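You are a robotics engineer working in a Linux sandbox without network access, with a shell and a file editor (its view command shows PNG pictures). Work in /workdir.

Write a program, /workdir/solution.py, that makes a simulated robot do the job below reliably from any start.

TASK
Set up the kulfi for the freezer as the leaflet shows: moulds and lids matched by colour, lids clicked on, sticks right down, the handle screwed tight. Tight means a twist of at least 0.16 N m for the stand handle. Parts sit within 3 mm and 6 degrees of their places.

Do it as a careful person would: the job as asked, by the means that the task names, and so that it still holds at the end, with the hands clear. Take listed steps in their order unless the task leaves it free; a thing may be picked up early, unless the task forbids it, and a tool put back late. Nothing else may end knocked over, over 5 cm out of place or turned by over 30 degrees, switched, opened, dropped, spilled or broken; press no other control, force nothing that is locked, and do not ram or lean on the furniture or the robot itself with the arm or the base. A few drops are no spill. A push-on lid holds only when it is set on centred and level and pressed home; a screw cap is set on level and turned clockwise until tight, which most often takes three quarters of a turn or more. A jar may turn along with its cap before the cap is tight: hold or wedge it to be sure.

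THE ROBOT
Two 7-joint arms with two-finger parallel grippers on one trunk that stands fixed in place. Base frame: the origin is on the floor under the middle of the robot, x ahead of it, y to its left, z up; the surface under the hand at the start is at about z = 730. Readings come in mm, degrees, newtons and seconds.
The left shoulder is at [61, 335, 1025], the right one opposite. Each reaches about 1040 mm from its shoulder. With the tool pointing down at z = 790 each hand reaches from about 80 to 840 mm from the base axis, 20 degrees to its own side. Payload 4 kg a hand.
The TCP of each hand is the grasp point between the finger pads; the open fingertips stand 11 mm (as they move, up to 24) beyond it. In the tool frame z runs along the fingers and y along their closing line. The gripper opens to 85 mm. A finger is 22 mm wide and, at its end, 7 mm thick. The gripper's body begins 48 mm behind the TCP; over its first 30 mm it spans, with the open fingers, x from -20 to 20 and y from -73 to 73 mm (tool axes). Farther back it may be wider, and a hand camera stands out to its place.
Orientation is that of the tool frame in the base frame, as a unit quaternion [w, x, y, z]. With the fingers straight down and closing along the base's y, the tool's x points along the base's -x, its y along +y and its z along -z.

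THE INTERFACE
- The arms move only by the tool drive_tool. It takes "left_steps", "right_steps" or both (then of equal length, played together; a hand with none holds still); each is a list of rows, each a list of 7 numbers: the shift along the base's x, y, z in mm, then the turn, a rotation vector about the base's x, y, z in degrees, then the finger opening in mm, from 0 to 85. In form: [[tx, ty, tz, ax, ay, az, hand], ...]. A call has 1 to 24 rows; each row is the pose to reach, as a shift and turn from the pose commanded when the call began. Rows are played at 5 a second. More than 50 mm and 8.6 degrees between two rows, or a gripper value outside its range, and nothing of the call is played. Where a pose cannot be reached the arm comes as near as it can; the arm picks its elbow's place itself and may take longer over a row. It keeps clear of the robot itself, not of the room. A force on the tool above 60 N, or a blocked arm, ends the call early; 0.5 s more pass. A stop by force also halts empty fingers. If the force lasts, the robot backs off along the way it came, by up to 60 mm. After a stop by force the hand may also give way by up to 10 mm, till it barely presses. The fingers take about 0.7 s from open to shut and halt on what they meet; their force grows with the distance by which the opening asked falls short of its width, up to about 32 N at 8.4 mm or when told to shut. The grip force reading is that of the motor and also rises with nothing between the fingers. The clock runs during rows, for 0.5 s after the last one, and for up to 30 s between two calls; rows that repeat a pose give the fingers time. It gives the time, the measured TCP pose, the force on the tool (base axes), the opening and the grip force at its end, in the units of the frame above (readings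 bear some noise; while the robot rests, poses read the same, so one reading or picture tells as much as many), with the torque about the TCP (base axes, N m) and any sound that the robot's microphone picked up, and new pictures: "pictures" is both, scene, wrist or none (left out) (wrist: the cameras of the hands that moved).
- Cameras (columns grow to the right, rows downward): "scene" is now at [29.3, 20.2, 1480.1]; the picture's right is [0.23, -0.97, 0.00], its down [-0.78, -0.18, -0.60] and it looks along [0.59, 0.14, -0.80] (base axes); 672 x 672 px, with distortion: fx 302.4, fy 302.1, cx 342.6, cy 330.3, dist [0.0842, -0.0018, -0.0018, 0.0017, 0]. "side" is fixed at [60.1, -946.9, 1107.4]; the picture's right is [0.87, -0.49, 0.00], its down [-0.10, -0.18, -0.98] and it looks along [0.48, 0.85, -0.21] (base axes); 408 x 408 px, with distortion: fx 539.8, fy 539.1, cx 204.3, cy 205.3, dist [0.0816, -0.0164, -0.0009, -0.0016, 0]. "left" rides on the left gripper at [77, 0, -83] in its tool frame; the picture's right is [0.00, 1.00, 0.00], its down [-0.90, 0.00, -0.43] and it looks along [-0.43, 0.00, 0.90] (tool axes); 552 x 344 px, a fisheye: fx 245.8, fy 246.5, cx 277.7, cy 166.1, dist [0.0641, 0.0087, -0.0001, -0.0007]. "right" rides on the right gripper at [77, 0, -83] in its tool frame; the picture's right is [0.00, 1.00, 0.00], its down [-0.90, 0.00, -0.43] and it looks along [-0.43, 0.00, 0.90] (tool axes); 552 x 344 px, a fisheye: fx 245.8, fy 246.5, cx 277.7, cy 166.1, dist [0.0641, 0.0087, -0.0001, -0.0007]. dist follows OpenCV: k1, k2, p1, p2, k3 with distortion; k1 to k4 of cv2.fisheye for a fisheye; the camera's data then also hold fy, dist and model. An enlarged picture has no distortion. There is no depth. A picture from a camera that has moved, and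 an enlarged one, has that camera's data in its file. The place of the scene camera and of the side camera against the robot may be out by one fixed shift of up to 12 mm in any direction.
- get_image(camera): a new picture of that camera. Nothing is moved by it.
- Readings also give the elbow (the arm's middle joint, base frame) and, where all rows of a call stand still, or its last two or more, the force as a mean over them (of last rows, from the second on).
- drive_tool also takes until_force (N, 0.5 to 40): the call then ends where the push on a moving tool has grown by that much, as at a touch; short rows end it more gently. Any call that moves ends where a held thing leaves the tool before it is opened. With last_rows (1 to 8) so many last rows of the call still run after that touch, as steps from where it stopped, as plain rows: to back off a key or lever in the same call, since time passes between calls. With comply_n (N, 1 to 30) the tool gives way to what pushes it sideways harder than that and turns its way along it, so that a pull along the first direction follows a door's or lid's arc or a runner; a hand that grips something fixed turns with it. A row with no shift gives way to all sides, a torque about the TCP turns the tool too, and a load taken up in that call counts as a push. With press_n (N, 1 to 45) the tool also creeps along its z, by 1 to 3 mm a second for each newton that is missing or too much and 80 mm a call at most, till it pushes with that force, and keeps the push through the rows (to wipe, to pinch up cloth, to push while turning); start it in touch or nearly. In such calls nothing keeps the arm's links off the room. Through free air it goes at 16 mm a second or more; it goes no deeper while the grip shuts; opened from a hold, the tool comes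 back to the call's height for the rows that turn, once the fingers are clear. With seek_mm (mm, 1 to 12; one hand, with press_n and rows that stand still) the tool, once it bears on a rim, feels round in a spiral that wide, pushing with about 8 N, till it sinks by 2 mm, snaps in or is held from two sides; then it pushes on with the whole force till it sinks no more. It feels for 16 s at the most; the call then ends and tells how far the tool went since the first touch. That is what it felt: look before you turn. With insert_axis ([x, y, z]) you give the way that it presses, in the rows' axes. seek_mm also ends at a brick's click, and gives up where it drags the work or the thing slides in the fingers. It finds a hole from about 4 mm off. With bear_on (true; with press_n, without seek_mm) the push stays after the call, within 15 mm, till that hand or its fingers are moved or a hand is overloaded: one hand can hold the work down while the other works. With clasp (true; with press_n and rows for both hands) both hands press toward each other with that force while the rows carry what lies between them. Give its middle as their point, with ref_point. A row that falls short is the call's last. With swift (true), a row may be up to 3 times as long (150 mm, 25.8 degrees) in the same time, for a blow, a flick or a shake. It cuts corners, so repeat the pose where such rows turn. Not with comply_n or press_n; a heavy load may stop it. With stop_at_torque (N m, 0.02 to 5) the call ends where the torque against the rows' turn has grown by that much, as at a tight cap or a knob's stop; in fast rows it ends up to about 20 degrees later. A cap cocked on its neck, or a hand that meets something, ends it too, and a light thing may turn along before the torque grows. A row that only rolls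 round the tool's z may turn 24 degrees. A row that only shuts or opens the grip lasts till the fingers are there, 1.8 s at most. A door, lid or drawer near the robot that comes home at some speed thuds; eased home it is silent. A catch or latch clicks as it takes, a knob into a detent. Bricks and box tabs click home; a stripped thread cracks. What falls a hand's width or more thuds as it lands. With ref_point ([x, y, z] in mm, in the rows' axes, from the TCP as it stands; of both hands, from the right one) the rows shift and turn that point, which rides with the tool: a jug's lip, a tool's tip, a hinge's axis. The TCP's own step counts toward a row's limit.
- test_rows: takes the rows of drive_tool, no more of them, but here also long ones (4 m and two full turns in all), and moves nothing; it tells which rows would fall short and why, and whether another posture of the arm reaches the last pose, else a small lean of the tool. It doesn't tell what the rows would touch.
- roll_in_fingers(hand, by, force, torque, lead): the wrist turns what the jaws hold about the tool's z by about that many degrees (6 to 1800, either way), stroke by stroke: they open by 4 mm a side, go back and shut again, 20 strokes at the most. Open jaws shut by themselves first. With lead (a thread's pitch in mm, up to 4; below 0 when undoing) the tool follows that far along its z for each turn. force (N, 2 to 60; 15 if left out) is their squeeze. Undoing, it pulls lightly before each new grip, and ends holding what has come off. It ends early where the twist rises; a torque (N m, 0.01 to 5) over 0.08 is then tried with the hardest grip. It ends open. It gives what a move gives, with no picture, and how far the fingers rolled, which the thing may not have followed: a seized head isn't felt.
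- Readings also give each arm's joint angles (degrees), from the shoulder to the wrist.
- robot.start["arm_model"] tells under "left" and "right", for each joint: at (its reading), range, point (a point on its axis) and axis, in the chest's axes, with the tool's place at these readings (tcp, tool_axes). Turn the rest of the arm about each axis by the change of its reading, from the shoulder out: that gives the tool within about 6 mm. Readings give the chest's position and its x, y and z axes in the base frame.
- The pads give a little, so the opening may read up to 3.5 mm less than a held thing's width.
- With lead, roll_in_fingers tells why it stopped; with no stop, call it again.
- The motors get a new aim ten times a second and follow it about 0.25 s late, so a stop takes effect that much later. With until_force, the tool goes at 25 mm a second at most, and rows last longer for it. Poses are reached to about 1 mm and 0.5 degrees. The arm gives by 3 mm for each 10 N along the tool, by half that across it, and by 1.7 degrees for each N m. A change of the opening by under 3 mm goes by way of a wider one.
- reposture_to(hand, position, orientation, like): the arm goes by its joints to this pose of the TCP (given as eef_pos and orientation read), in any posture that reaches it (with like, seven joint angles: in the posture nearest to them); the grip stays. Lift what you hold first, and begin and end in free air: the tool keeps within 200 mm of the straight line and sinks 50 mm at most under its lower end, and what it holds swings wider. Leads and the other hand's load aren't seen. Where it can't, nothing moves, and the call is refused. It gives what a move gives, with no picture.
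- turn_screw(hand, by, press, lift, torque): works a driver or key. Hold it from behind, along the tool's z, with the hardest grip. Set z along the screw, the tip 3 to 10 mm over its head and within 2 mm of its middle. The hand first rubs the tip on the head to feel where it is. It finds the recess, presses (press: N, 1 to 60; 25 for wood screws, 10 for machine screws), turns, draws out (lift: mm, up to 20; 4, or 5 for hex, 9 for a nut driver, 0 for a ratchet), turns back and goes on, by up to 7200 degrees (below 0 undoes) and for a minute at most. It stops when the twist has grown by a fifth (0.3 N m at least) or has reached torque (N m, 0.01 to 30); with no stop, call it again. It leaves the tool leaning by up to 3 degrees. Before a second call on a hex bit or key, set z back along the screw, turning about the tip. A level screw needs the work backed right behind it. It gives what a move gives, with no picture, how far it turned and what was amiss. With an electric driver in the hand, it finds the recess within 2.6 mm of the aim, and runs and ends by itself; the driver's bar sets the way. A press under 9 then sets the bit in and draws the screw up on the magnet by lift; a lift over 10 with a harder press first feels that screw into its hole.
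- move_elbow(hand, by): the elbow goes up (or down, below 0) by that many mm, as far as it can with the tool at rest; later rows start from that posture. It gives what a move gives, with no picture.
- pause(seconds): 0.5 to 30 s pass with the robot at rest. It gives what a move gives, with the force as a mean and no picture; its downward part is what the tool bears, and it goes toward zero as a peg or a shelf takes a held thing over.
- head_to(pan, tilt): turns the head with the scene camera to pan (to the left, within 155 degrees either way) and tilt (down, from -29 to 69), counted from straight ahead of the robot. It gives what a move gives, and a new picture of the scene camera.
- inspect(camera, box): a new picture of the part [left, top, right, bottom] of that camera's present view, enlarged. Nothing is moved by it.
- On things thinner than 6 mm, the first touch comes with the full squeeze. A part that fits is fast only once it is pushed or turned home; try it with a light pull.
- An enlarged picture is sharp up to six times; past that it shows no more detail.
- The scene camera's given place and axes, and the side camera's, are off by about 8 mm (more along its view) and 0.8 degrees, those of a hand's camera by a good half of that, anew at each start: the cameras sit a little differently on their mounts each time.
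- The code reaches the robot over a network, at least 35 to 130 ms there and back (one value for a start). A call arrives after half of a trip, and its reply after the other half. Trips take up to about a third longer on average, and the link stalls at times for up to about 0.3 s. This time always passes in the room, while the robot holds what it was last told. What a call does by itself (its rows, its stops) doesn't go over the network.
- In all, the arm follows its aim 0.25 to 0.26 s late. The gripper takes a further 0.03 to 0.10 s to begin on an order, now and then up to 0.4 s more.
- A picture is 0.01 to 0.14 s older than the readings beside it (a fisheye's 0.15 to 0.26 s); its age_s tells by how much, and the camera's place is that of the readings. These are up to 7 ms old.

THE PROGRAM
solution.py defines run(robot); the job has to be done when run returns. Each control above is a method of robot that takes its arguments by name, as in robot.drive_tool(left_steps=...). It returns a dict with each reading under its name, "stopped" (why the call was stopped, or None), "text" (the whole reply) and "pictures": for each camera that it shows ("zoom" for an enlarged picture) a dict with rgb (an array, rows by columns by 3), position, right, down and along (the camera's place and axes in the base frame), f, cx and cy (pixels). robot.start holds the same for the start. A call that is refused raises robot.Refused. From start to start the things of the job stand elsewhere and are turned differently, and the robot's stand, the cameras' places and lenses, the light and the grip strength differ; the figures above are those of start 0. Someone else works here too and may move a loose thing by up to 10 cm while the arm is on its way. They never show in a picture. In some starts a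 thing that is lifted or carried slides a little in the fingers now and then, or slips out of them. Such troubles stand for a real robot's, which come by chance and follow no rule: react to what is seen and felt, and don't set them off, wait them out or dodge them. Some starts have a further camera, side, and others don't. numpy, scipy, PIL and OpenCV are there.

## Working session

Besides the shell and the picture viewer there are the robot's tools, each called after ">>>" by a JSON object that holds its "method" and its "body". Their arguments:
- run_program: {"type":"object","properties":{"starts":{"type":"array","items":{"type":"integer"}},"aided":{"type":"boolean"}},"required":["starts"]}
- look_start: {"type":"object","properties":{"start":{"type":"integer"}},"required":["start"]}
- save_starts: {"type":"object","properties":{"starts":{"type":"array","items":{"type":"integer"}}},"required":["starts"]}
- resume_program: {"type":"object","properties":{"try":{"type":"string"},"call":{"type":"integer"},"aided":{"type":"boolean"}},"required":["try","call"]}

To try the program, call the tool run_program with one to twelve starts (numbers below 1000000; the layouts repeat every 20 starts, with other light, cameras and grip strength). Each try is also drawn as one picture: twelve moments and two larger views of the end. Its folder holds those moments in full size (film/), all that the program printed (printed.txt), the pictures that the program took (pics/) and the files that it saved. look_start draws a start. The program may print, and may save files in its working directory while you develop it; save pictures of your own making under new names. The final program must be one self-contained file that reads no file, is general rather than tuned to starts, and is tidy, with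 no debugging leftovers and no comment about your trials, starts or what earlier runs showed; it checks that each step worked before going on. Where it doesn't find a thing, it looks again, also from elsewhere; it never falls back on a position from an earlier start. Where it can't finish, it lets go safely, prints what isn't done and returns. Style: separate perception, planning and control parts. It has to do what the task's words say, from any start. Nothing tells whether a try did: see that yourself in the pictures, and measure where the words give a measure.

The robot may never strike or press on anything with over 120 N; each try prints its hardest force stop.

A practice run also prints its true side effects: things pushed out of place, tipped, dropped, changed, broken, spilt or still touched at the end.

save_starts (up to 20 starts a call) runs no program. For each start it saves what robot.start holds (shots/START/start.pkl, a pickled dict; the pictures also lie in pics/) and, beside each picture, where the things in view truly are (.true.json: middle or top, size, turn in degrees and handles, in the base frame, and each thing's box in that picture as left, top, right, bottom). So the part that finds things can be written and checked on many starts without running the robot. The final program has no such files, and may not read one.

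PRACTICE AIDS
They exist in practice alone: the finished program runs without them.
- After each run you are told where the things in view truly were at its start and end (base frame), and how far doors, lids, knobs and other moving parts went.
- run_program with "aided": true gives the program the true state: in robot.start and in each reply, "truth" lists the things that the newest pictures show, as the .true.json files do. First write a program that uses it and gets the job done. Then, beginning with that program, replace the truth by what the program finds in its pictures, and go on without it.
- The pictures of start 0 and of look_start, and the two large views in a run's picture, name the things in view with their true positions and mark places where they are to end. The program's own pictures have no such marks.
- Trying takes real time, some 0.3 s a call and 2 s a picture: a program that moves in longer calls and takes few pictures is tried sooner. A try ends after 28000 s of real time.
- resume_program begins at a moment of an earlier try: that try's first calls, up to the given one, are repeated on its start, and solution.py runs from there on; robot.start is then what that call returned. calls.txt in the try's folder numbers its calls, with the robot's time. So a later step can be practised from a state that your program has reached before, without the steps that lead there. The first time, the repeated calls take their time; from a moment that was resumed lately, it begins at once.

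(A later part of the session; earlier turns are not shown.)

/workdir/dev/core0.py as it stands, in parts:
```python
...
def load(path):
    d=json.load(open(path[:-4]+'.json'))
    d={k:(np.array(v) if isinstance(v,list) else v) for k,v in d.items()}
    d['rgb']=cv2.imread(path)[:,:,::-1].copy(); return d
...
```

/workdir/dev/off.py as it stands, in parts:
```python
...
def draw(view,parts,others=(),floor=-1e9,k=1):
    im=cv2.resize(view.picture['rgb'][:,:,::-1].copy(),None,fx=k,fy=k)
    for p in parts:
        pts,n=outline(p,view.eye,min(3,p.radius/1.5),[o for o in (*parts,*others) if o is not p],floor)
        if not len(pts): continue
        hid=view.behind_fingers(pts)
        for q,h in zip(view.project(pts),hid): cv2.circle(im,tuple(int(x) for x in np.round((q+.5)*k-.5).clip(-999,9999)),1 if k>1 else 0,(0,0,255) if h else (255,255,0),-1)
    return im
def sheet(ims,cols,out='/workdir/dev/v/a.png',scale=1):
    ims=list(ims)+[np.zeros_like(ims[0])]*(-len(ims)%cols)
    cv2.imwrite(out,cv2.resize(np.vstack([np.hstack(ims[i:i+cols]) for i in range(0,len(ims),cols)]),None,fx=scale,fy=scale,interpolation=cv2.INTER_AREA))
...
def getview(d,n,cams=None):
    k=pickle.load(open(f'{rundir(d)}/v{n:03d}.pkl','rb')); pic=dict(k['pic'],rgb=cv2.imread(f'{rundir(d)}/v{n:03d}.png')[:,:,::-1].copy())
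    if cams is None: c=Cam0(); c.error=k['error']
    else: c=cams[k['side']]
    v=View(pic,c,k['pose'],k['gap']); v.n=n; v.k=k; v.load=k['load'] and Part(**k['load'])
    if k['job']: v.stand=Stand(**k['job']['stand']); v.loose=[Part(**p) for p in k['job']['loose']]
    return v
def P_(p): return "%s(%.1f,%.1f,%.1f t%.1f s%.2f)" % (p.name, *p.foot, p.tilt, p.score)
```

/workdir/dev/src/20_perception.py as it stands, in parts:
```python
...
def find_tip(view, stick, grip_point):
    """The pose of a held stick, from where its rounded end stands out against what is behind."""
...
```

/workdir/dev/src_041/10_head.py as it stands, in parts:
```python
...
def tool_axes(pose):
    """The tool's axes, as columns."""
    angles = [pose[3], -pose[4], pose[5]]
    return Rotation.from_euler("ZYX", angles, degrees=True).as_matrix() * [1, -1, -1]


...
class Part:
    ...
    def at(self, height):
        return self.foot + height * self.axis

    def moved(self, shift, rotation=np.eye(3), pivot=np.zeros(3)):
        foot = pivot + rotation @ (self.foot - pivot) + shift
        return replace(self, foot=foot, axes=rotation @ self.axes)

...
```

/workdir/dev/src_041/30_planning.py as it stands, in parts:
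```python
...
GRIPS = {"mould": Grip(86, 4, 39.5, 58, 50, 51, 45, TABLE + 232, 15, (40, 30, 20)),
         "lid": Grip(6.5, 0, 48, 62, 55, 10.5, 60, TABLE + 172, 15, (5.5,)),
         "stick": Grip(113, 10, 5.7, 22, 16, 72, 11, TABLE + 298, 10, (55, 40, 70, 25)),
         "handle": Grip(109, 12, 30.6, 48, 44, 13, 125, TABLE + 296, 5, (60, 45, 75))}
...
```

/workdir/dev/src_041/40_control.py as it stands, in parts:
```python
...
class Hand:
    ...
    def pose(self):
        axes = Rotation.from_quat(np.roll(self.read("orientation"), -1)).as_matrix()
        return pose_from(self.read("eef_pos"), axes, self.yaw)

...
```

```bash
cd /workdir; cat dev/src/20_perception.py
```

```text
# ======================================================================================
# Perception: parts are found by laying their outlines over the hand cameras' pictures
# ======================================================================================

def tint(rgb, colour):
    """How strongly each pixel shows a colour; a step of one is a clear edge."""
    red, green, blue = np.moveaxis(rgb, -1, 0)
    total = red + green + blue + 20
    if colour == "pink":
        return (red + blue - 2 * green) / total / 0.2
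    if colour == "green":
        return (2 * green - red - blue) / total / 0.2
    if colour == "orange":
        return np.minimum(red - blue, 2.5 * (green - blue)) / total / 0.17
    if colour == "straw":
        return np.maximum(np.minimum(1.6 * green - blue - 0.6 * red, 4 * (red - green)) / total / 0.05, -0.2)
    return np.log(np.minimum(green, 1.3 * blue) + 15) / 0.3


def sample(image, pixels):
    flat = np.asarray(pixels, np.float32).reshape(-1, pixels.shape[-2], 2)
    values = cv2.remap(image, flat, None, cv2.INTER_LINEAR, borderMode=cv2.BORDER_REPLICATE)
    return values.reshape(pixels.shape[:-1] + image.shape[2:])


class Camera:
    """A hand's camera: its lens, its given place on the tool, and the error of that place."""

    def __init__(self, picture, pose):
        axes = tool_axes(pose)
        self.lens = picture
        self.offset = (picture["position"] - pose[:3]) @ axes
        self.axes = np.array([picture["right"], picture["down"], picture["along"]]) @ axes
        self.error = np.zeros(6)                # shift and turn, in the camera's own axes

    def box_round(self, pose, centre, radius):
        """The square of the fisheye picture that shows a ball."""
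        ray = self.axes @ ((centre - pose[:3]) @ tool_axes(pose) - self.offset)
        angle = np.arctan2(np.hypot(*ray[:2]), ray[2])
        bent = angle * (1 + np.polyval([*self.lens["dist"][::-1], 0], angle ** 2))
        middle = self.lens["f"] * bent * unit(ray[:2]) + [self.lens["cx"], self.lens["cy"]]
        size = np.array(self.lens["rgb"].shape[1::-1]) - 1
        half = min(self.lens["f"] * np.arctan(radius / np.linalg.norm(ray)), size.min() / 2)
        middle = np.clip(middle, half, size - half)
        return [int(edge) for edge in (*(middle - half), *(middle + half))]


class View:
    """An enlarged picture of a hand's camera, with the hand's state when it was taken."""

    def __init__(self, picture, camera, pose, gap):
        self.picture, self.camera, self.pose, self.gap = picture, camera, pose, gap
        self.rgb = cv2.GaussianBlur(picture["rgb"].astype(np.float32), (0, 0), 0.6)
        self.tints = {}

    def tint(self, colour):
        if colour not in self.tints:
            self.tints[colour] = tint(self.rgb, colour).astype(np.float32)
        return self.tints[colour]

    def optics(self, error=None):
        """The camera's true place, and the matrix that takes a ray to a pixel."""
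        error = self.camera.error if error is None else error
        picture = self.picture
        axes = np.array([picture["right"], picture["down"], picture["along"]])
        lens = np.array([[picture["f"], 0, picture["cx"]], [0, picture["f"], picture["cy"]], UP])
        return picture["position"] + error[:3] @ axes, lens @ turn_by(error[3:]).T @ axes

    @property
    def eye(self):
        return self.optics()[0]

    def project(self, points, error=None):
        eye, matrix = self.optics(error)
        rays = (points - eye) @ matrix.T
        return rays[..., :2] / np.maximum(rays[..., 2:], 1.0)

    def in_frame(self, pixels):
        return ((pixels > 3) & (pixels < np.array(self.rgb.shape[1::-1]) - 4)).all(-1)

    def behind_fingers(self, points, gap=None):
        axes = tool_axes(self.pose)
        eye = (self.eye - self.pose[:3]) @ axes
        rays = (points - self.eye) @ axes + 1e-9
        fingers = gripper_boxes(self.gap if gap is None else gap)[:10] + np.outer([-1, 1], [1.2, 0.3, 1.2])
        times = (fingers - eye) / rays[..., None, None, :]
        enter, leave = times.min(-2).max(-1), times.max(-2).min(-1)
        return ((enter < leave) & (enter < 1.02) & (leave > 0)).any(-1)


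def silhouette(part, eye, spacing):
    """Points where rays from the eye graze the part, and the outward direction at each."""
    section = SECTIONS[part.kind]
    sides = np.roll(section, -1, 0) - section
    normals = unit(sides[:, ::-1] * [1, -1])
    local = (eye - part.foot) @ part.axes
    distance, azimuth = max(np.hypot(*local[:2]), 1e-6), np.arctan2(local[1], local[0])
    rows = []                                   # radius, height, angle, normal in the section
    for i, (radius, height) in enumerate(section):
        before, after = normals[i - 1], normals[i]
        if radius > 0 and before[0] * after[1] > before[1] * after[0]:
            count = max(8, int(2 * np.pi * radius / spacing))
            angle = np.linspace(0, 2 * np.pi, count, endpoint=False)
            ray = np.c_[distance * np.cos(angle - azimuth) - radius, np.full(count, local[2] - height)]
            normal = unit(np.abs(ray @ after)[:, None] * before + np.abs(ray @ before)[:, None] * after)
            rim = np.c_[np.tile((radius, height), (count, 1)), angle, normal]
            rows.append(rim[(ray @ before > 0) != (ray @ after > 0)])
        if after[0] > 1e-6:
            cosine = (radius - after[1] * (local[2] - height) / after[0]) / distance
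            ray = unit(np.array([np.sqrt(max(distance ** 2 - radius ** 2, 0)), local[2] - height]))
            count = int(np.linalg.norm(sides[i]) * max(ray[0], 0.3) / spacing + 0.5)
            for sign in (-1, 1) if abs(cosine) < 1 and count else ():
                line = section[i] + np.outer((np.arange(count) + 0.5) / count, sides[i])
                rows.append(np.c_[line, np.tile((azimuth + sign * np.arccos(cosine), *after), (count, 1))])
    radius, height, angle, outward, upward = np.concatenate(rows).T
    cos, sin = np.cos(angle), np.sin(angle)
    points = np.c_[radius * cos, radius * sin, height] @ part.axes.T + part.foot
    return points, np.c_[outward * cos, outward * sin, upward] @ part.axes.T


def outline(part, eye, spacing, others=(), floor=-np.inf):
    """The silhouette, less what is hidden and what stands against its own colour."""
    points, normals = silhouette(part, eye, spacing)
    steps = np.r_[-90:-20:5, -20:20:1.5, 20:120:4]
    rays = (points + 0.8 * normals)[:, None] + unit(eye - points)[:, None] * steps[:, None]
    keep = points[:, 2] > floor
    for other in (part, *others):
        span = steps > (-np.inf if other.colour == part.colour else 0)
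        keep &= ~other.contains(rays[:, span]).any(1)
    return points[keep], normals[keep]


def scan(view, part, shifts, reach, others=(), floor=-np.inf):
    """For each shift of the part, how much of its outline shows (nan where out of sight).

    reach is how far inside and outside of the outline the colours are compared.
    """
    eye, matrix = view.optics()
    points, normals = outline(part, eye, min(5.0, part.radius), others, floor)
    seen = view.in_frame(view.project(points)) & ~view.behind_fingers(points)
    if seen.sum() < max(6, 0.4 * len(points)):
        return np.full(len(shifts), np.nan)
    moves = (shifts @ matrix.T).astype(np.float32)[:, None]
    levels = []
    for offset in (-reach, -min(reach, 0.7), reach):
        rays = ((points + offset * normals - eye)[seen] @ matrix.T).astype(np.float32) + moves
        levels.append(sample(view.tint(part.colour), rays[..., :2] / rays[..., 2:]))
    contrast = np.clip(np.maximum(levels[0], levels[1]) - levels[2], -0.3, 1)
    rightward = normals[seen] @ np.cross(part.axis, eye - part.foot) > 0
    halves = [contrast[:, half].mean(1) for half in (rightward, ~rightward) if half.any()]
    return 0.5 * contrast.mean(1) + 0.5 * np.min(halves, 0)


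def find_edges(view, colour, points, normals, window):
    """Looks across an outline for the part's edge: pixels, directions, and which were found."""
    pixels = view.project(points)
    along = view.project(points + 0.01 * np.cross(normals, unit(points - view.eye))) - pixels
    across = unit(along[:, ::-1] * [1, -1])
    across *= np.sign(((view.project(points + 0.01 * normals) - pixels) * across).sum(1))[:, None]
    offsets = np.arange(-window - 3, window + 3.1, 0.5)
    lines = pixels[:, None] + across[:, None] * offsets[:, None]
    rgb, level = sample(view.rgb, lines), sample(view.tint(colour), lines)
    if colour in COLOURS:                       # where the opposite colour ends is no edge of this one
        level = np.maximum(level, 0)
    jump = np.linalg.norm(rgb[:, :-6] - rgb[:, 6:], axis=2) / (rgb[:, :-6] + rgb[:, 6:] + 40).mean(2)
    strength = level[:, :-6] - level[:, 6:] + jump * (2.0 if colour in COLOURS else 5.0)
    if colour == "white":
        strength = np.maximum(strength, jump * 6.0)
    offsets, strength = offsets[6:-6], strength[:, 3:-3]
    best = (strength * (1 - 0.4 * (offsets / window) ** 2)).argmax(1)
    slope = np.linalg.norm(rgb[:, 2:] - rgb[:, :-2], axis=2) ** 2
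    near = np.take_along_axis(slope, best[:, None] + np.arange(2, 9), 1) + 1e-6
    place = offsets[best] + near @ np.linspace(-1.5, 1.5, 7) / near.sum(1)
    return pixels + across * place[:, None], across, strength.max(1) > 0.45


def fit(views, parts, freedom, others=(), floor=-np.inf, pivot=None, calibrate=False,
        windows=(8, 4, 2.5)):
    """Moves the parts, as one body, till their outlines lie on the pictures' edges.

    Each row of freedom is a way in which they may move, as a shift and a turn about the pivot
    of the size to be expected. With calibrate the camera's error is fitted too. Returns the
    parts, each scored by the share of its visible outline that lies on an edge.
    """
    pivot = parts[0].foot if pivot is None else pivot
    camera, count = views[0].camera, len(freedom)
    values = np.zeros(count + 6 * calibrate)

    def motion(x):
        twist = x[:count] @ freedom
        return twist[:3], turn_by(twist[3:])

    def misses(x, marks):
        shift, rotation = motion(x)
        error = camera.error + x[count:] * [6, 6, 10, 1, 1, 1] if calibrate else None
        return [((view.project((points - pivot) @ rotation.T + pivot + shift, error) - edges)
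                 * across).sum(1) for view, _, points, edges, across in marks]

    for window in windows:
        shift, rotation = motion(values)
        placed = [part.moved(shift, rotation, pivot) for part in parts]
        marks, expected = [], np.zeros(len(parts))
        for view in views:
            for i, part in enumerate(placed):
                rest = [other for other in (*placed, *others) if other is not part]
                points, normals = outline(part, view.eye, min(1.5, part.radius / 3), rest, floor)
                seen = view.in_frame(view.project(points)) & ~view.behind_fingers(points)
                if seen.any():
                    edges, across, found = find_edges(view, part.colour, points[seen], normals[seen], window)
                    home = (points[seen] - pivot - shift) @ rotation + pivot
                    marks.append((view, i, home[found], edges[found], across[found]))
                    expected[i] += seen.sum()
        if not marks:
            return [replace(part, score=0.0) for part in parts]
        scale = window / 4

        def residuals(x):
            miss = np.concatenate(misses(x, marks)) / scale
            return np.r_[np.sign(miss) * np.sqrt(np.log1p(miss ** 2)), 2 * x]

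        values = least_squares(residuals, values, max_nfev=15).x
        if calibrate:
            camera.error = camera.error + values[count:] * [6, 6, 10, 1, 1, 1]
            values[count:] = 0
    hits = np.zeros(len(parts))
    for (view, i, *_), miss in zip(marks, misses(values, marks)):
        pixel_size = np.linalg.norm(parts[i].foot - view.eye) / view.picture["f"]
        slack = 1.0 if parts[i].kind == "handle" else 0.35
        hits[i] += (np.abs(miss) < max(1.2, slack / pixel_size)).sum()
    return [replace(part.moved(*motion(values), pivot), score=hit / max(total, 25))
            for part, hit, total in zip(parts, hits, expected)]


def freedom_of(*sizes, axes=np.eye(3)):
    """Shifts along and turns about the given axes, of these six sizes (0: not free)."""
    ways = np.kron(np.eye(2), axes.T) * np.array(sizes, float)[:, None]
    return ways[np.array(sizes) > 0]


def grid(xs, ys):
    return np.stack([*np.meshgrid(xs, ys, indexing="ij"), np.zeros((len(xs), len(ys)))], -1)


def score_map(views, part, places, floor=-np.inf, tile_size=50):
    """How well the part would explain the pictures at each place of a grid."""
    total, weight = np.zeros(places.shape[:2]), np.full(places.shape[:2], 0.2)
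    step = places[1, 0, 0] - places[0, 0, 0]
    size = int(tile_size / step)
    for i in range(0, places.shape[0], size):
        for j in range(0, places.shape[1], size):
            tile = np.s_[i:i + size, j:j + size]
            middle = places[tile].mean((0, 1))
            shifts = (places[tile] - middle).reshape(-1, 3)
            here = part.moved(middle)
            for view in views:
                if view.in_frame(view.project(here.at(0.8 * part.length))):
                    scores = scan(view, here, shifts, min(step, 2.6), floor=floor)
                    if np.isfinite(scores[0]):
                        total[tile] += scores.reshape(total[tile].shape)
                        weight[tile] += 1
    return total / weight


def peaks(scores, places, least, spacing):
    """The indices of the best places of a score map, best first."""
    scores, found = scores.copy(), []
    while scores.max() > least and len(found) < 20:
        best = np.unravel_index(scores.argmax(), scores.shape)
        found.append(best)
        scores[np.linalg.norm(places - places[best], axis=-1) < spacing] = 0
    return found


def hidden_below(part):
    """The height under which a standing part may be hidden by a rack."""
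    return TABLE + RACK_HEIGHT + 2 if part.kind in ("mould", "stick", "handle") else -np.inf


def fit_standing(views, part, others=()):
    """Fits a part that stands on the table or in a rack."""
    rise, tilt = {"mould": (3, 0), "lid": (0.5, 0), "stick": (1, 2), "handle": (2, 1)}[part.kind]
    return fit(views, [part], freedom_of(4, 4, rise, tilt, tilt, 0), others, hidden_below(part),
               pivot=part.at(part.length), windows=(6, 4, 2.5))[0]


def has_its_colour(views, part):
    """Whether a mould or lid shows the colour that it is taken for, just inside its outline."""
    levels = []
    for view in views:
        points, normals = outline(part, view.eye, 3.0, floor=hidden_below(part))
        pixels = view.project(points - 1.2 * normals)
        seen = view.in_frame(pixels) & ~view.behind_fingers(points)
        levels.append([sample(view.tint(colour), pixels)[seen] for colour in COLOURS])
    levels = np.percentile(np.concatenate([np.zeros((3, 1)), *levels], 1), 90, 1)
< truncated lines 295-352 >
...      fitted.append(replace(here, score=has_its_colour(views, here) * (here.score + score) / 2))
        fitted.sort(key=lambda other: -other.score)
        found.extend(other for other in fitted[:wanted.count(part.name)] if other.score > least + 0.15)

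    for lid in (Part("lid", colour, TABLE * UP) for colour in COLOURS):
        if lid.name in wanted:
            take(lid, score_map(views, lid, places), 0.55)
    foot = (TABLE + RACK_FLOOR / 2) * UP
    if stand.vacancies("mould"):
        filled = score_map(views, Part("filling", "cream", foot), places)
        for mould in (Part("mould", colour, foot) for colour in COLOURS):
            wall = cv2.dilate(score_map(views, mould, places, hidden_below(mould)), np.ones((3, 3)))
            take(mould, 0.6 * filled + 0.4 * wall, 0.52)
    handle = Part("handle", "white", foot)
    take(handle, score_map(views, handle, places, hidden_below(handle)), 0.45)
    stick = Part("stick", "straw", (TABLE + RACK_FLOOR) * UP)
    racked = np.zeros(places.shape[:2], bool)
    for x, y, radius, _ in racks[racks[:, 3] == TABLE + RACKS["stick"][2]]:
        racked |= np.hypot(places[..., 0] - x, places[..., 1] - y) < radius + 10
    take(stick, racked * score_map(views, stick, places, TABLE + 70), 0.35)
    return found


def fit_fallen(views, ray, guess, known):
    """Fits a part of which one view has shown the outline, but neither distance nor slope."""
    shifts = np.arange(-20, 130, 3)[:, None] * ray / ray[2]
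    hinge, limit = unit(np.cross(ray, guess.axis)), 180 if guess.kind == "lid" else 65
    guesses = []
    for swing in np.arange(-limit, limit, 400 / guess.length):
        swung = guess.moved(0, turn_by(swing * hinge), guess.middle)
        scores = np.array([scan(view, swung, shifts, 2.0) for view in views])
        scores = np.nansum(scores, 0) / (np.isfinite(scores).sum(0) + 0.5)
        scores[swung.lowest + shifts[:, 2] < TABLE - 5] = 0
        guesses.append(replace(swung.moved(shifts[scores.argmax()]), score=scores.max()))
    guesses.sort(key=lambda other: -other.score)
    return max((fit_loosely(views, other, known) for other in guesses[:3]), key=lambda other: other.score)


def circle_on(part, radius, height):
    return part.at(height) + radius * np.array([bearing(angle) for angle in range(0, 360, 10)]) @ part.axes.T


def fit_loosely(views, part, known):
    """Fits a part in any attitude. Its score also tells how well its colour stands out."""
    part = fit(views, [part], freedom_of(3, 3, 3, 4, 4, 4), known, pivot=part.middle, windows=(6, 4, 2.5))[0]
    contrasts = np.array([scan(view, part, np.zeros((1, 3)), 2.0, known)[0] for view in views])
    contrast = np.nansum(contrasts) / (np.isfinite(contrasts).sum() + 0.3)
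    if part.kind == "lid":                      # unlike a mould's filling, its face is coloured
        levels = [0.0]
        for view in views:
            face = view.project(circle_on(part, 14, 11))
            levels.extend(sample(view.tint(part.colour), face)[view.in_frame(face)])
        filling = 1.2 if part.colour == "orange" else 0.5
        contrast *= np.clip((np.percentile(levels, 72) - filling) / 0.4, 0, 1)
    return replace(part, score=(part.score + contrast) / 2 - 0.02 * max(0.0, TABLE - 4 - part.lowest))


def right_way_round(views, lid, known):
    """A lid's outline is much the same from both sides, but its hollow has a bright rim."""
    lid = lid if lid.axis[2] > 0 else lid.reversed()
    rim, hollow = (np.array([sample(view.rgb, view.project(circle_on(lid, radius, 11))).mean(1)
                             for view in views]) for radius in (22.5, 18.5))
    return fit_loosely(views, lid.reversed() if np.median(rim / (hollow + 1)) > 1.3 else lid, known)


def mistaken_for(guess, known):
    """Whether a guess has been fitted to a part that is already known."""
    if guess.kind == known.kind and apart(guess.middle, known.middle) < guess.radius + 3:
        return True
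    return known.contains(np.array([guess.at(share * guess.length) for share in (0.65, 0.9)])).any()


def resting_shapes(part):
    """The attitudes in which a part may come to rest, each over the origin at the table's height."""
    if part.kind == "lid":
        attitudes = [*product((45, 90), range(0, 360, 30)), (0, 0)]
    else:
        attitudes = list(product([87], np.arange(0, 360, 500 / part.length + part.radius / 4)))
        attitudes += [(0, 0), (180, 0)] * (part.kind != "stick")
    shapes = []
    for tilt, yaw in attitudes:
        axes = turn_by(tilt * bearing(yaw))
        shape = replace(part, foot=-part.length / 2 * axes[:, 2], axes=axes)
        shapes.append(shape.moved((TABLE + (0 if tilt % 180 else 10) - shape.lowest) * UP))
    return shapes


def find_fallen(views, likely, places, known, board):
    """A dropped part, or None. It may be in one of the likely poses, or lie anywhere."""
    part, shapes = likely[0], resting_shapes(likely[0])
    alike = [other for other in known if other.colour == part.colour]
    found = [fit_loosely(views, guess, known) for guess in likely]
    for view in views:
        maps = np.array([score_map([view], shape, places, tile_size=100) for shape in shapes])
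        guesses = []
        for index in peaks(maps.max(0), places, 0.4, 25):
            guess = shapes[maps[:, index[0], index[1]].argmax()].moved(places[index])
            ray = unit(view.eye - guess.middle)
            line = guess.middle + np.arange(-20, 200, 2.0)[:, None] * ray
            on_board = (np.hypot(*(board[:, :2] - guess.middle[:2]).T) < 15).any()
            if not on_board and not any(other.contains(line).any() for other in alike):
                guesses.append((ray, guess))
        found += [fit_fallen(views, ray, guess, known) for ray, guess in guesses[:5]]
        found = [guess for guess in found if not any(mistaken_for(guess, other) for other in alike)]
        best = max(found, key=lambda other: other.score, default=None)
        if best is not None and best.score > 0.72:
            break
    if best is None or best.score < 0.58:
        return None
    return right_way_round(views, best, known) if part.kind == "lid" and abs(best.axis[2]) > 0.5 else best


def find_wall(view, stand, places):
    """The y of the pale wall at the table's left end, or of where the picture ends."""
    places = places[np.abs(places[:, 0, 0] - 800) < 150][:, places[0, :, 1] > stand.middle[1] + 380]
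    pixels = view.project(places + TABLE * UP)
    level = np.median(sample(view.tint("white"), pixels), 0)[view.in_frame(pixels).mean(0) > 0.5]
    rise = level[6:] - level[:-6]
    return float(places[0, rise.argmax() + 3 if rise.max() > 0.8 else len(level) - 1, 1]) + 6


def find_board(views, stand, places):
    """The leaflet, as upright columns (x, y, radius, top): a wide pale area that leans back."""
    lightest = np.full(places.shape[:2], np.inf)
    for view in views:
        pixels = view.project(places + TABLE * UP)
        level = np.where(view.in_frame(pixels), sample(view.tint("white"), pixels), np.nan)
        ahead = places[..., 0] > stand.middle[0] - SLOT_RADIUS
        lightest = np.fmin(lightest, level - np.nanpercentile(level[ahead], 25))
    pale = (lightest > 1.2) & np.isfinite(lightest) & (places[..., 0] > stand.middle[0])
    pale &= np.linalg.norm((places - stand.middle)[..., :2], axis=-1) > 105
    step = places[1, 0, 0] - places[0, 0, 0]
    count, labels, stats, _ = cv2.connectedComponentsWithStats(pale.astype(np.uint8))
    if count < 2 or stats[1:, cv2.CC_STAT_AREA].max() * step ** 2 < 10000:
        return np.zeros((0, 4))
    board = labels == 1 + stats[1:, cv2.CC_STAT_AREA].argmax()
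    board = np.maximum.accumulate(board, 0)
    depth = np.cumsum(board, 0) * step
    every = np.s_[::int(15 / step), ::int(15 / step)]
    keep = board[every] & (depth[every] < 150)
    tops = TABLE + np.minimum(20 + 2.4 * depth[every][keep], 280)
    return np.c_[places[every][keep][:, :2], np.full(len(tops), 11.0), tops]


def find_racks(views, stand, places):
    """The wooden racks, as upright columns: the brownest rectangles of their sizes."""
    wood, seen = np.zeros((2, *places.shape[:2]), np.float32)
    for view in views:
        pixels = view.project(places + (TABLE + RACK_HEIGHT) * UP)
        wood += view.in_frame(pixels) * np.clip(sample(view.tint("orange"), pixels), 0, 1)
        seen += view.in_frame(pixels)
    wood /= seen + 0.2
    remoteness = np.linalg.norm((places - stand.middle)[..., :2], axis=-1) / 2000
    span = (places[1, 0, 0] - places[0, 0, 0]) * np.arange(-64, 65)
    columns = []
    for *size, height in RACKS.values():
        half, best = np.array(size) / 2, (0.0, None, None)
        for axes in (turn_by(yaw * UP) for yaw in range(0, 180, 2)):
            outside = (np.abs(grid(span, span) @ axes)[..., :2] - half).max(-1)
            inner, outer = (outside <= 0) & (outside > -12), (outside > 0) & (outside < 12)
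            contrast = cv2.filter2D(wood, -1, inner / inner.sum() - outer / outer.sum()) - remoteness
            if contrast.max() > best[0]:
                best = (contrast.max(), places[np.unravel_index(contrast.argmax(), contrast.shape)], axes)
        if best[0] > 0.1:
            cells = grid(*(np.linspace(12 - h, h - 12, int(h / 9.5)) for h in half)).reshape(-1, 3)
            columns += [(x, y, 15, TABLE + height) for x, y, _ in best[1] + cells @ best[2].T]
    return np.array(columns).reshape(-1, 4)


def find_near(view, part, others, floor=-np.inf, radius=10):
    """Shifts a part to the best match within a few mm, as a start for a fit."""
    span = np.arange(-radius, radius + 0.1)
    shifts = grid(span, span).reshape(-1, 3)
    scores = scan(view, part, shifts, 1.5, others, floor)
    if not np.isfinite(scores[0]):
        return part
    return part.moved(shifts[np.argmax(scores - 0.005 * np.linalg.norm(shifts, axis=1))])


def find_seated(view, stand, kind, slot, others):
    """Fits a part that is in its place in the stand. A mould is known by its filling."""
    part = stand.seat(kind, slot)
    others = [other for other in (*stand.frame(), *stand.contents(), *others)
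              if other.kind != kind or apart(other.foot, part.foot) > 1]
    if kind == "mould":
        part = filling_of(part)
    near = find_near(view, part, others, radius=7)
    guesses = [near, part, *(near.moved(1.3 * bearing(yaw)) for yaw in range(0, 360, 90))]
    windows = (2.5, 2) if kind == "mould" else (5, 3, 2.5)
    return max((fit([view], [guess], freedom_of(3, 3, 0.5, 0, 0, 0), others, windows=windows)[0]
                for guess in guesses), key=lambda mark: mark.score)


def squared_up(part, pose, height):
    """The part as the pads leave it when they close on it at this height: midway between them."""
    across, pivot = tool_axes(pose)[:, 1], part.at(height)
    rotation = turn_between(part.axis, part.axis - across * (across @ part.axis))
    return part.moved(across * (across @ (pose[:3] - pivot)), rotation, pivot)


def find_held(view, part, grip_point, axes, others):
    """The pose of a part in a tool with these axes. It counts as slid if that fits clearly better."""

    def settle(guess):
        swing = 8 if part.kind == "lid" else 1.5
        return fit([view], [guess], freedom_of(2, 1, 2, 1, swing, 0, axes=axes), others,
                   pivot=grip_point, windows=(7, 4, 2.5, 2.5))[0]

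    def evidence(guess, handicap=0.0):
        points, _ = outline(guess, view.eye, 1.5, others)
        return (~view.behind_fingers(points)).sum() * (guess.score - 0.3 - handicap)

    best = settle(part)
    if best.score > (0.85 if part.kind == "lid" else 0.74):
        return best
    shifts = grid(np.arange(-12, 12.1, 1.2), np.arange(-8, 20.1, 1.2)).reshape(-1, 3) @ axes[:, [0, 2, 1]].T
    guesses, step = [], min(5.0, 200 / part.length)
    for swing in step * np.arange(-int(25 / step), int(25 / step) + 1):
        swung = part.moved(0, turn_by(swing * axes[:, 1]), grip_point)
        scores = np.nan_to_num(scan(view, swung, shifts, 1.5, others))
        scores -= 0.005 * (np.linalg.norm(shifts, axis=1) + abs(swing))
        guesses.append(replace(swung.moved(shifts[scores.argmax()]), score=scores.max()))
    guesses.sort(key=lambda guess: -guess.score)
    slid = max(map(settle, guesses[:5]), key=evidence)
    return slid if slid.score > max(best.score, 0.5) + 0.1 and evidence(slid, 0.1) > evidence(best) else best


def find_slide(view, stick):
    """How far a held stick has slid down: its upper end shows dark in the slit between the pads."""
    heights = np.arange(98, 142, 0.5)
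    level = np.log(sample(view.rgb, view.project(stick.foot + np.outer(heights, stick.axis))).mean(1) + 8)
    rise = level[6:] - level[:-6]
    slant = np.linalg.norm(np.cross(stick.axis, unit(view.eye - stick.at(stick.length))))
    slide = stick.length - 4.5 + stick.radius / slant - heights[3 + rise.argmax()]
    return slide if rise.max() > 0.8 and slide > 3 + 2 / slant else 0.0


def find_tip(view, stick, grip_point):
    """The pose of a held stick, from where its rounded end stands out against what is behind."""
    axes = tool_axes(view.pose)
    guesses = [stick.moved(0, turn_by(swing * axes[:, 1] + skew * axes[:, 0]), grip_point)
               for swing in np.arange(-18, 18.1, 0.2) for skew in np.arange(-1, 1.1, 0.2)]
    shafts = np.array([guess.at(np.arange(2.5, 80, 4)[:, None]) for guess in guesses])
    ends, in_sight = shafts[:, 0], ~view.behind_fingers(shafts, gap=0)
    ahead = unit(np.cross(axes[:, 1], ends - view.eye))[:, None]
    angles = np.radians([-90, -90, -90, -55, -20, 0, 20, 55, 90, 90, 90])[:, None]
    back = np.array([7, 4, 1, 0, 0, 0, 0, 0, 1, 4, 7])[:, None]
    outward = np.cos(angles) * ahead + np.sin(angles) * axes[:, 1]
    inside, outside = (view.project(ends[:, None] - back * ahead + radius * outward)
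                       for radius in (2.0, 4.2))
    colours, behind, along = (np.log(sample(view.rgb, pixels) + 12)
                              for pixels in (inside, outside, view.project(shafts)))
    colour = np.median(colours, 1, keepdims=True)
    contrast, unevenness = (np.linalg.norm(colours - other, axis=2) for other in (behind, colour))
    evidence = np.tanh(contrast / 0.35) - np.tanh(unevenness / 0.5)
    scores = np.min([evidence[:, group].mean(1) for group in (np.s_[:4], np.s_[4:7], np.s_[7:])], 0)
    red, green, blue = colour[:, 0].T
    scores *= view.in_frame(outside).all(1) & (red > green + 0.05) & (green > blue + 0.1) & (green > 3.9)
    scores *= (in_sight & (np.ptp(along - colour, axis=2) > 0.3)).sum(1) < 2
    scores -= 0.25 * ~in_sight[:, 0]            # the slit between the pads shows little
    ranks = scores - 0.006 * np.linalg.norm(ends - stick.at(2.5), axis=1)
    best = ranks.argmax()
    near = (np.linalg.norm(ends - ends[best], axis=1) < 1.5) & (scores >= scores[best] - 0.1)
    middle = np.linalg.norm(ends - ends[near].mean(0), axis=1).argmin()
    return replace(guesses[middle], score=float(ranks[best]))
```

```bash
cd /workdir; cat dev/src/10_head.py; cat dev/src/40_control.py; cat dev/off.py; cat dev/build.sh
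```

```text
"""Sets up the kulfi moulds for the freezer: moulds, lids, sticks, then the handle.

Lengths are in mm, angles in degrees and forces in N, in the base frame unless said otherwise.
A pose of a hand is the array (x, y, z, yaw, lean, roll): at yaw 0 its camera is on the far
side, and lean tips the fingers from straight down toward the camera's side.
"""
from collections import Counter
from dataclasses import dataclass, field, replace
from itertools import product

import cv2
import numpy as np
from scipy.optimize import least_squares, linear_sum_assignment
from scipy.spatial.transform import Rotation

# ======================================================================================
# The parts and the gripper
# ======================================================================================

TABLE = 730.0
UP = np.array([0.0, 0.0, 1.0])
COLOURS = ("green", "orange", "pink")           # round the stand, anticlockwise, twice
SIDES = ("left", "right")
STEPS = ("mould", "lid", "stick", "handle")     # in the leaflet's order

# Every part is round. Its section is a polygon of (radius, height), anticlockwise.
SECTIONS = {kind: np.array(corners, float) for kind, corners in {
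    "base": [(0, 0), (90, 0), (90, 4), (0, 4)],
    "ring": [(18.5, 0), (25.9, 0), (25.9, 4.9), (19.5, 4.9)],
    "mould": [(0, 0), (12.7, 0), (20.7, 88), (0, 88)],
    "filling": [(5.9, 86), (19, 86), (19, 86.8), (5.9, 86.8)],
    "lid": [(0, 0), (24, 0), (24, 11), (7.8, 14), (7.8, 19), (0, 19)],
    "stick": [(0, 0), (2.1, 0.6), (3, 2.5), (3, 122.5), (2.1, 124.4), (0, 125)],
    "handle": [(0, 0), (11, 0), (11, 22), (7, 30), (7, 98), (15.4, 100), (15.4, 118), (0, 118)],
}.items()}
SLOT_RADIUS = 63.0                              # from the stand's middle to a ring's
STUD_TOP = 68.0                                 # heights are above the table
RACKS = {"mould": (130, 200, 22), "stick": (47, 260, 30)}       # width, length and height
RACK_HEIGHT = RACKS["stick"][2]
RACK_FLOOR = 5.0
SEATS = {"ring": 50.6, "mould": 5.0, "lid": 82.6, "stick": 30.0, "handle": 55.0}


class Trouble(Exception):
    """A step did not work out."""


def unit(vector):
    return vector / np.maximum(np.linalg.norm(vector, axis=-1, keepdims=True), 1e-9)


def bearing(degrees):
    return np.array([np.cos(np.radians(degrees)), np.sin(np.radians(degrees)), 0.0])


def turn_by(rotation_vector):
    return Rotation.from_rotvec(rotation_vector, degrees=True).as_matrix()


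def angle_between(a, b):
    return float(np.degrees(np.arctan2(np.linalg.norm(np.cross(a, b)), a @ b)))


def turn_between(a, b):
    """The least rotation that takes one direction to another."""
    return turn_by(angle_between(a, b) * unit(np.cross(a, b)))


def apart(a, b):
    """Distance between two points as seen from above."""
    return float(np.hypot(a[0] - b[0], a[1] - b[1]))


def tool_axes(pose):
    """The tool's axes, as columns."""
    angles = [pose[3], -pose[4], pose[5]]
    return Rotation.from_euler("ZYX", angles, degrees=True).as_matrix() * [1, -1, -1]


def turn_apart(a, b):
    """The angle between the attitudes of two poses."""
    return float(np.degrees(Rotation.from_matrix(tool_axes(a).T @ tool_axes(b)).magnitude()))


@dataclass(eq=False)
class Part:
    kind: str
    colour: str
    foot: np.ndarray
    axes: np.ndarray = field(default_factory=lambda: np.eye(3))
    score: float = 0.0
    stray: bool = False                         # it has moved, and was seen only from afar

    @property
    def axis(self):
        return self.axes[:, 2]

    @property
    def radius(self):
        return SECTIONS[self.kind][:, 0].max()

    @property
    def length(self):
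        return SECTIONS[self.kind][:, 1].max()

    @property
    def tilt(self):
        return angle_between(self.axis, UP)

    @property
    def middle(self):
        return self.at(self.length / 2)

    @property
    def lowest(self):
        radii, heights = SECTIONS[self.kind].T
        return (self.foot[2] + heights * self.axis[2] - radii * np.hypot(*self.axis[:2])).min()

    @property
    def name(self):
        return f"{self.colour} {self.kind}" if self.colour in COLOURS else self.kind

    def at(self, height):
        return self.foot + height * self.axis

    def moved(self, shift, rotation=np.eye(3), pivot=np.zeros(3)):
        foot = pivot + rotation @ (self.foot - pivot) + shift
        return replace(self, foot=foot, axes=rotation @ self.axes)

    def reversed(self):
        """The part turned end over end, about the middle of its widest stretch."""
        radii, heights = SECTIONS[self.kind].T
        return self.moved(0, turn_by(180 * self.axes[:, 0]), self.at(heights[radii == self.radius].mean()))

    def radius_at(self, height):
        section = SECTIONS[self.kind]
        return np.interp(height, section[1:-1, 1], section[1:-1, 0], left=-1, right=-1)

    def contains(self, points):
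        height = (points - self.foot) @ self.axis
        radius = np.linalg.norm(points - self.foot - height[..., None] * self.axis, axis=-1)
        return (radius < self.radius_at(height)) & (radius >= SECTIONS[self.kind][0, 0])


@dataclass
class Stand:
    middle: np.ndarray
    yaw: float
    slots: list = field(default_factory=lambda: [[] for _ in range(6)])     # the kinds in each
    has_handle: bool = False

    def seat(self, kind, slot):
        """A part in its place."""
        if kind == "handle":
            return Part(kind, "white", self.middle + SEATS[kind] * UP)
        foot = self.middle + SLOT_RADIUS * bearing(self.yaw + 60 * slot) + SEATS[kind] * UP
        return Part(kind, "straw" if kind == "stick" else COLOURS[slot % 3], foot)

    def frame(self):
        return [Part("base", "white", self.middle)] + [self.seat("ring", k) for k in range(6)]

    def contents(self):
        parts = [self.seat(kind, k) for k in range(6) for kind in self.slots[k]]
        return parts + [self.seat("handle", None)] * self.has_handle

    def vacancies(self, kind):
        """The slots that still lack a part of this kind."""
        if kind == "handle":
            return [] if self.has_handle else [None]
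        return [slot for slot in range(6) if kind not in self.slots[slot]]

    def slot_under(self, part):
        """The vacant slot in which this part sits as it should, if there is one."""
        seats = {slot: self.seat(part.kind, slot) for slot in self.vacancies(part.kind)}
        return next((slot for slot, seat in seats.items() if seat.name == part.name and part.tilt < 2.5
                     and np.linalg.norm(seat.middle - part.middle) < 3), None)

    def fill(self, kind, slot):
        if kind == "handle":
            self.has_handle = True
        else:
            self.slots[slot].append(kind)

    def wants(self):
        """The parts that it still lacks, each in its place."""
        return [self.seat(kind, slot) for kind in STEPS for slot in self.vacancies(kind)]

    def follow(self, base):
        """Takes over the place of the base, as fitted from frame()."""
        self.middle = base.foot
        self.yaw += float(np.degrees(np.arctan2(base.axes[1, 0], base.axes[0, 0])))


def fingertip(gap):
    """How far the fingertips stand beyond the TCP at this opening."""
    return float(np.interp(gap, [0, 30, 48, 60, 85], [23.9, 23.4, 21.1, 18.9, 10.8]))


def gripper_boxes(gap):
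    """The gripper and the wrist as boxes (low corner, high corner) in the tool frame."""
    tip, inner = fingertip(gap), gap / 2
    finger = [(11, inner, inner + 7.5, tip - 38, tip),
              (11, inner + 7.5, inner + 13, tip - 38, tip - 18),
              (11, inner + 13, inner + 20, tip - 38, tip - 28),
              (14, inner, inner + 30, tip - 46, tip - 38),
              (20, inner, max(inner + 32, 55), -78, tip - 46)]
    boxes = [((-x, y0, z0), (x, y1, z1)) for x, y0, y1, z0, z1 in finger]
    boxes += [((-x, -y1, z0), (x, -y0, z1)) for x, y0, y1, z0, z1 in finger]
    boxes += [((-38, -42, -140), (38, 42, -62)), ((-46, -46, -230), (46, 46, -140)),
              ((38, -25, -122), (100, 25, -68)), ((46, -45, -178), (85, 45, -138)),
              ((-59, -28, -122), (-38, 28, -82)), ((-62, -62, -370), (62, 62, -230))]
    return np.array(boxes, float)


# ======================================================================================
# Control: one hand
# ======================================================================================

GIVE = 0.6                                      # mm that the arm yields to a push of 1 N
EASY_POSTURE = [0, 25, 0, 85, 0, 70, 0]


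class Hand:
    def __init__(self, robot, side, readings):
        self.robot, self.side, self.readings = robot, side, readings
        model = robot.start["arm_model"][side]
        chest = np.array(readings["chest axes"]).T
        self.shoulder = readings["chest position"] + chest @ model["point"][1]
        self.yaw = 0.0
        self.yaw = self.pose[3]
        middle_yaw = self.yaw - model["at"][6] * np.sign(model["axis"][6][2])
        self.yaw -= 360 * round(middle_yaw / 360)           # keeps the last joint off its ends
        self.aim = self.pose                                # the pose that the arm was last told
        self.camera = Camera(robot.start["pictures"][side], self.pose)
        self.opening = min(self.gap, 85.0)
        self.load = None                                    # the part held, in the tool frame
        self.load_gap = 0.0                                 # the gap at which it was taken
        self.source = None                                  # that part where it was, and the grip
        self.parked = False
        self.heard_snap = False

    def read(self, name):
        return np.array(self.readings[f"{self.side}_{name}"], float)

    @property
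    def pose(self):
        axes = Rotation.from_quat(np.roll(self.read("orientation"), -1)).as_matrix()
        return pose_from(self.read("eef_pos"), axes, self.yaw)

    @property
    def gap(self):
        return float(self.read("finger_gap"))

    @property
    def push(self):
        return float(self.read("wrist_force")[2])

    @property
    def wound_up(self):
        joints = self.read("joint angles")
        return min(joints[1], joints[5]) < 0 or np.abs(joints[[0, 2, 4]]).max() > 75

    @property
    def held(self):
        pose = self.pose
        return self.load.moved(pose[:3], tool_axes(pose))

    @held.setter
    def held(self, part):
        self.load = in_tool(part, self.pose)

    def body(self):
        """Points on the gripper and on its load, in the tool frame."""
        if self.load is None:
            return gripper_points(self.opening)
        rims = [self.load.at(height) + self.load.radius * self.load.axes @ bearing(angle)
                for height in np.linspace(0, self.load.length, 6) for angle in range(0, 360, 30)]
        return np.r_[gripper_points(self.load_gap), rims]

    def drive(self, poses, **options):
        """Plays up to 24 poses as one call. Returns why it stopped, if it did."""
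        back = tool_axes(self.aim).T
        rows = [[*(pose - self.aim)[:3], *Rotation.from_matrix(tool_axes(pose) @ back).as_rotvec(True),
                 self.opening] for pose in poses]
        reply = self.robot.drive_tool(**{f"{self.side}_steps": np.array(rows).tolist()}, **options)
        self.readings.update(reply)
        self.parked = False
        self.heard_snap |= any(sound in str(reply.get("heard")) for sound in ("snap", "click"))
        self.yaw = min(poses, key=lambda pose: abs((pose[3] - self.pose[3] + 180) % 360 - 180))[3]
        miss = self.pose - poses[-1]
        if "press_n" in options:
            self.aim = np.r_[poses[-1][:2], self.pose[2] - GIVE * self.push, self.pose[3:]]
        elif reply["stopped"] or np.abs(miss).max() > 12:
            self.aim = self.pose
        else:
            self.aim = poses[-1] + 0.3 * miss * np.any(np.array(rows)[:, :6])
        if self.load is not None and self.gap < self.load_gap - 4:
            lost, self.load = self.load, None
            raise Trouble(f"the {lost.name} slipped out of the {self.side} hand")
        return reply["stopped"]

    def follow(self, waypoints, step=45.0, turn=8.0, rest=0, **options):
        """Goes through the waypoints in straight lines. Returns why it stopped short, if it did."""
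        poses, last = [], self.aim
        for pose in waypoints:
            change = np.abs(pose - last)
            length = max(np.linalg.norm(change[:3]) / step, np.hypot(change[3] + change[5], change[4]) / turn)
            if length > 0.02 or pose is waypoints[-1]:
                poses += list(np.linspace(last, pose, int(length) + 2)[1:])
                poses += [pose] * (rest if pose is waypoints[-1] else 1)
                last = pose
        for first in range(0, len(poses), 24):
            piece = poses[first:first + 24]
            stopped = self.drive(piece, **options)
            short = np.abs(piece[-1] - self.pose)[:3].max() > 12 or turn_apart(piece[-1], self.pose) > 5
            if stopped or short:
                return stopped or "out of reach"
        return None

    def go(self, *waypoints, **options):
        stopped = self.follow(waypoints, **options)
        if stopped:
            raise Trouble(f"the {self.side} hand was stopped: {stopped}")

    def back_off(self, distance):
        """Draws the hand back along its fingers."""
        self.follow([backed(self.pose, distance)], step=20)

    def unwind(self, pose):
        """Takes the arm, by its joints, to a pose in free air with the elbow up and forward."""
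        quaternion = np.roll(Rotation.from_matrix(tool_axes(pose)).as_quat(), 1)
        self.readings.update(self.robot.reposture_to(
            hand=self.side, position=pose[:3].tolist(), orientation=quaternion.tolist(), like=EASY_POSTURE))
        self.yaw = pose[3]
        self.aim = self.pose

    def trim(self, foot, tolerance):
        """Brings the load's foot over a point, more exactly than a single move does."""
        for _ in range(4):
            if apart(foot, self.held.foot) < tolerance:
                break
            self.drive([shifted(self.aim, 0.7 * (foot - self.held.foot))] * 2)

    def set_fingers(self, opening):
        self.opening = opening
        if opening > 0:
            self.load = None
        self.drive([self.aim])

    def close_on(self, part, height, width):
        """Shuts the fingers on a part, which is that wide at that height."""
        self.set_fingers(0)
        if abs(self.gap - width) > 3.5:
            raise Trouble(f"the fingers did not close on the {part.name}")
        self.held = squared_up(part, self.pose, height)
        self.load_gap, self.source = self.gap, (self.held, self.pose)

    def lower(self, height):
        """Lowers the load till it touches, with its foot near this height. Returns whether it did."""
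        drop = self.held.foot[2] - height + 9
        step = 2.5 if drop < 30 else 4.5
        return bool(self.follow([shifted(self.aim, -drop * UP)], step=step, until_force=4))

    def let_go(self):
        self.set_fingers(GRIPS[self.load.kind].loose)
        self.drive([shifted(self.pose, rise * UP) for rise in (10, 35, 35, 35)])
        self.aim = self.pose

    def press(self, force, poses=None, **options):
        """Presses straight down, in place or while it goes through the poses."""
        return self.drive(poses or [self.aim] * 8, press_n=force, insert_axis=[0, 0, -1], **options)

    def look(self, centre=None, radius=0.0, size=280):
        """An enlarged picture of a ball, or else of a square of this size from the far edge."""
        middle = int(self.camera.lens["cx"])
        box = [middle - size // 2, 0, middle + size // 2, size]
        if centre is not None:
            box = self.camera.box_round(self.pose, centre, radius)
        picture = self.robot.inspect(camera=self.side, box=box)["pictures"]["zoom"]
        return View(picture, self.camera, self.pose, self.gap)


import sys,glob,json,time,pickle
import numpy as np
np.set_printoptions(suppress=True,precision=2,linewidth=200)
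for f in sorted(glob.glob('/workdir/dev/src/*.py')): exec(compile(open(f).read(),f,'exec'))
def loadpic(path):
    d=json.load(open(path[:-4]+'.json'))
    d={k:(np.array(v) if isinstance(v,list) else v) for k,v in d.items()}
    d['rgb']=cv2.imread(path)[:,:,::-1].copy(); return d
class Cam0:
    def __init__(s): s.error=np.zeros(6)
def toolpose(p):
    a=np.radians(25.5); y=p['right']; z=np.cos(a)*p['along']-np.sin(a)*p['down']; x=np.cross(y,z)
    R=np.c_[x,y,z]; e=Rotation.from_matrix(R*[1,-1,-1]).as_euler('ZYX',degrees=True)
    return np.r_[p['position']-R@[77,0,-83],e[0],-e[1],e[2]]
def mkview(path,cam,gap): p=loadpic(path); return View(p,cam,toolpose(p),gap)
def draw(view,parts,others=(),floor=-1e9,k=1):
    im=cv2.resize(view.picture['rgb'][:,:,::-1].copy(),None,fx=k,fy=k)
    for p in parts:
        pts,n=outline(p,view.eye,min(3,p.radius/1.5),[o for o in (*parts,*others) if o is not p],floor)
        if not len(pts): continue
        hid=view.behind_fingers(pts)
        for q,h in zip(view.project(pts),hid): cv2.circle(im,tuple(int(x) for x in np.round((q+.5)*k-.5).clip(-999,9999)),1 if k>1 else 0,(0,0,255) if h else (255,255,0),-1)
    return im
def sheet(ims,cols,out='/workdir/dev/v/a.png',scale=1):
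    ims=list(ims)+[np.zeros_like(ims[0])]*(-len(ims)%cols)
    cv2.imwrite(out,cv2.resize(np.vstack([np.hstack(ims[i:i+cols]) for i in range(0,len(ims),cols)]),None,fx=scale,fy=scale,interpolation=cv2.INTER_AREA))
def rundir(r): return glob.glob(f'/workdir/runs/{r}')[0]
def getview(d,n,cams=None):
    k=pickle.load(open(f'{rundir(d)}/v{n:03d}.pkl','rb')); pic=dict(k['pic'],rgb=cv2.imread(f'{rundir(d)}/v{n:03d}.png')[:,:,::-1].copy())
    if cams is None: c=Cam0(); c.error=k['error']
    else: c=cams[k['side']]
    v=View(pic,c,k['pose'],k['gap']); v.n=n; v.k=k; v.load=k['load'] and Part(**k['load'])
    if k['job']: v.stand=Stand(**k['job']['stand']); v.loose=[Part(**p) for p in k['job']['loose']]
    return v
def P_(p): return "%s(%.1f,%.1f,%.1f t%.1f s%.2f)" % (p.name, *p.foot, p.tilt, p.score)
#!/bin/bash
# build.sh [final] : joins the sources; without "final" the development hooks are appended
cd /workdir; cat dev/src/*.py > solution.py
[ "$1" = final ] || cat dev/dbg.py $1 >> solution.py
python3 -m py_compile solution.py
```

```bash
cd /workdir; cat > dev/t34.py <<'E'
from off import *
ims=[]
for n in (109,113,117,121,124,127):
    v=getview('042_start82',n)
    held=v.load.moved(v.pose[:3],tool_axes(v.pose))
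    r=find_tip(v,held,held.at(GRIPS['stick'].height))
    print(n,P_(held),P_(r))
    im=draw(v,[r])
    cv2.putText(im,str(n),(5,20),0,0.7,(255,255,255),2)
    ims.append(im)
sheet(ims,3)
E
dev/py dev/t34.py 2>&1 || dev/py t34.py; cat dev/py
```

```text
python3.13: can't open file '/workdir/dev/dev/t34.py': [Errno 2] No such file or directory
109 stick(1662.7,-286.6,460.4 t157.9 s1.00) stick(1662.7,-286.6,460.4 t157.9 s-0.00)
113 stick(1661.9,-289.0,466.0 t157.9 s0.35) stick(1661.9,-289.0,466.0 t157.9 s-0.00)
117 stick(1658.1,-284.8,461.3 t157.9 s0.35) stick(1658.1,-284.8,461.3 t157.9 s-0.00)
121 stick(1678.6,-290.7,472.8 t157.9 s0.30) stick(1678.6,-290.7,472.8 t157.9 s-0.00)
124 stick(1604.3,-277.7,353.3 t164.7 s0.38) stick(1604.3,-277.7,353.3 t164.7 s-0.00)
127 stick(1592.2,-278.3,349.6 t164.6 s0.38) stick(1592.2,-278.3,349.6 t164.6 s-0.00)
#!/bin/bash
cd /workdir/dev; PYTHONPATH=/workdir/dev:$PYTHONPATH exec python3 "$@"
```

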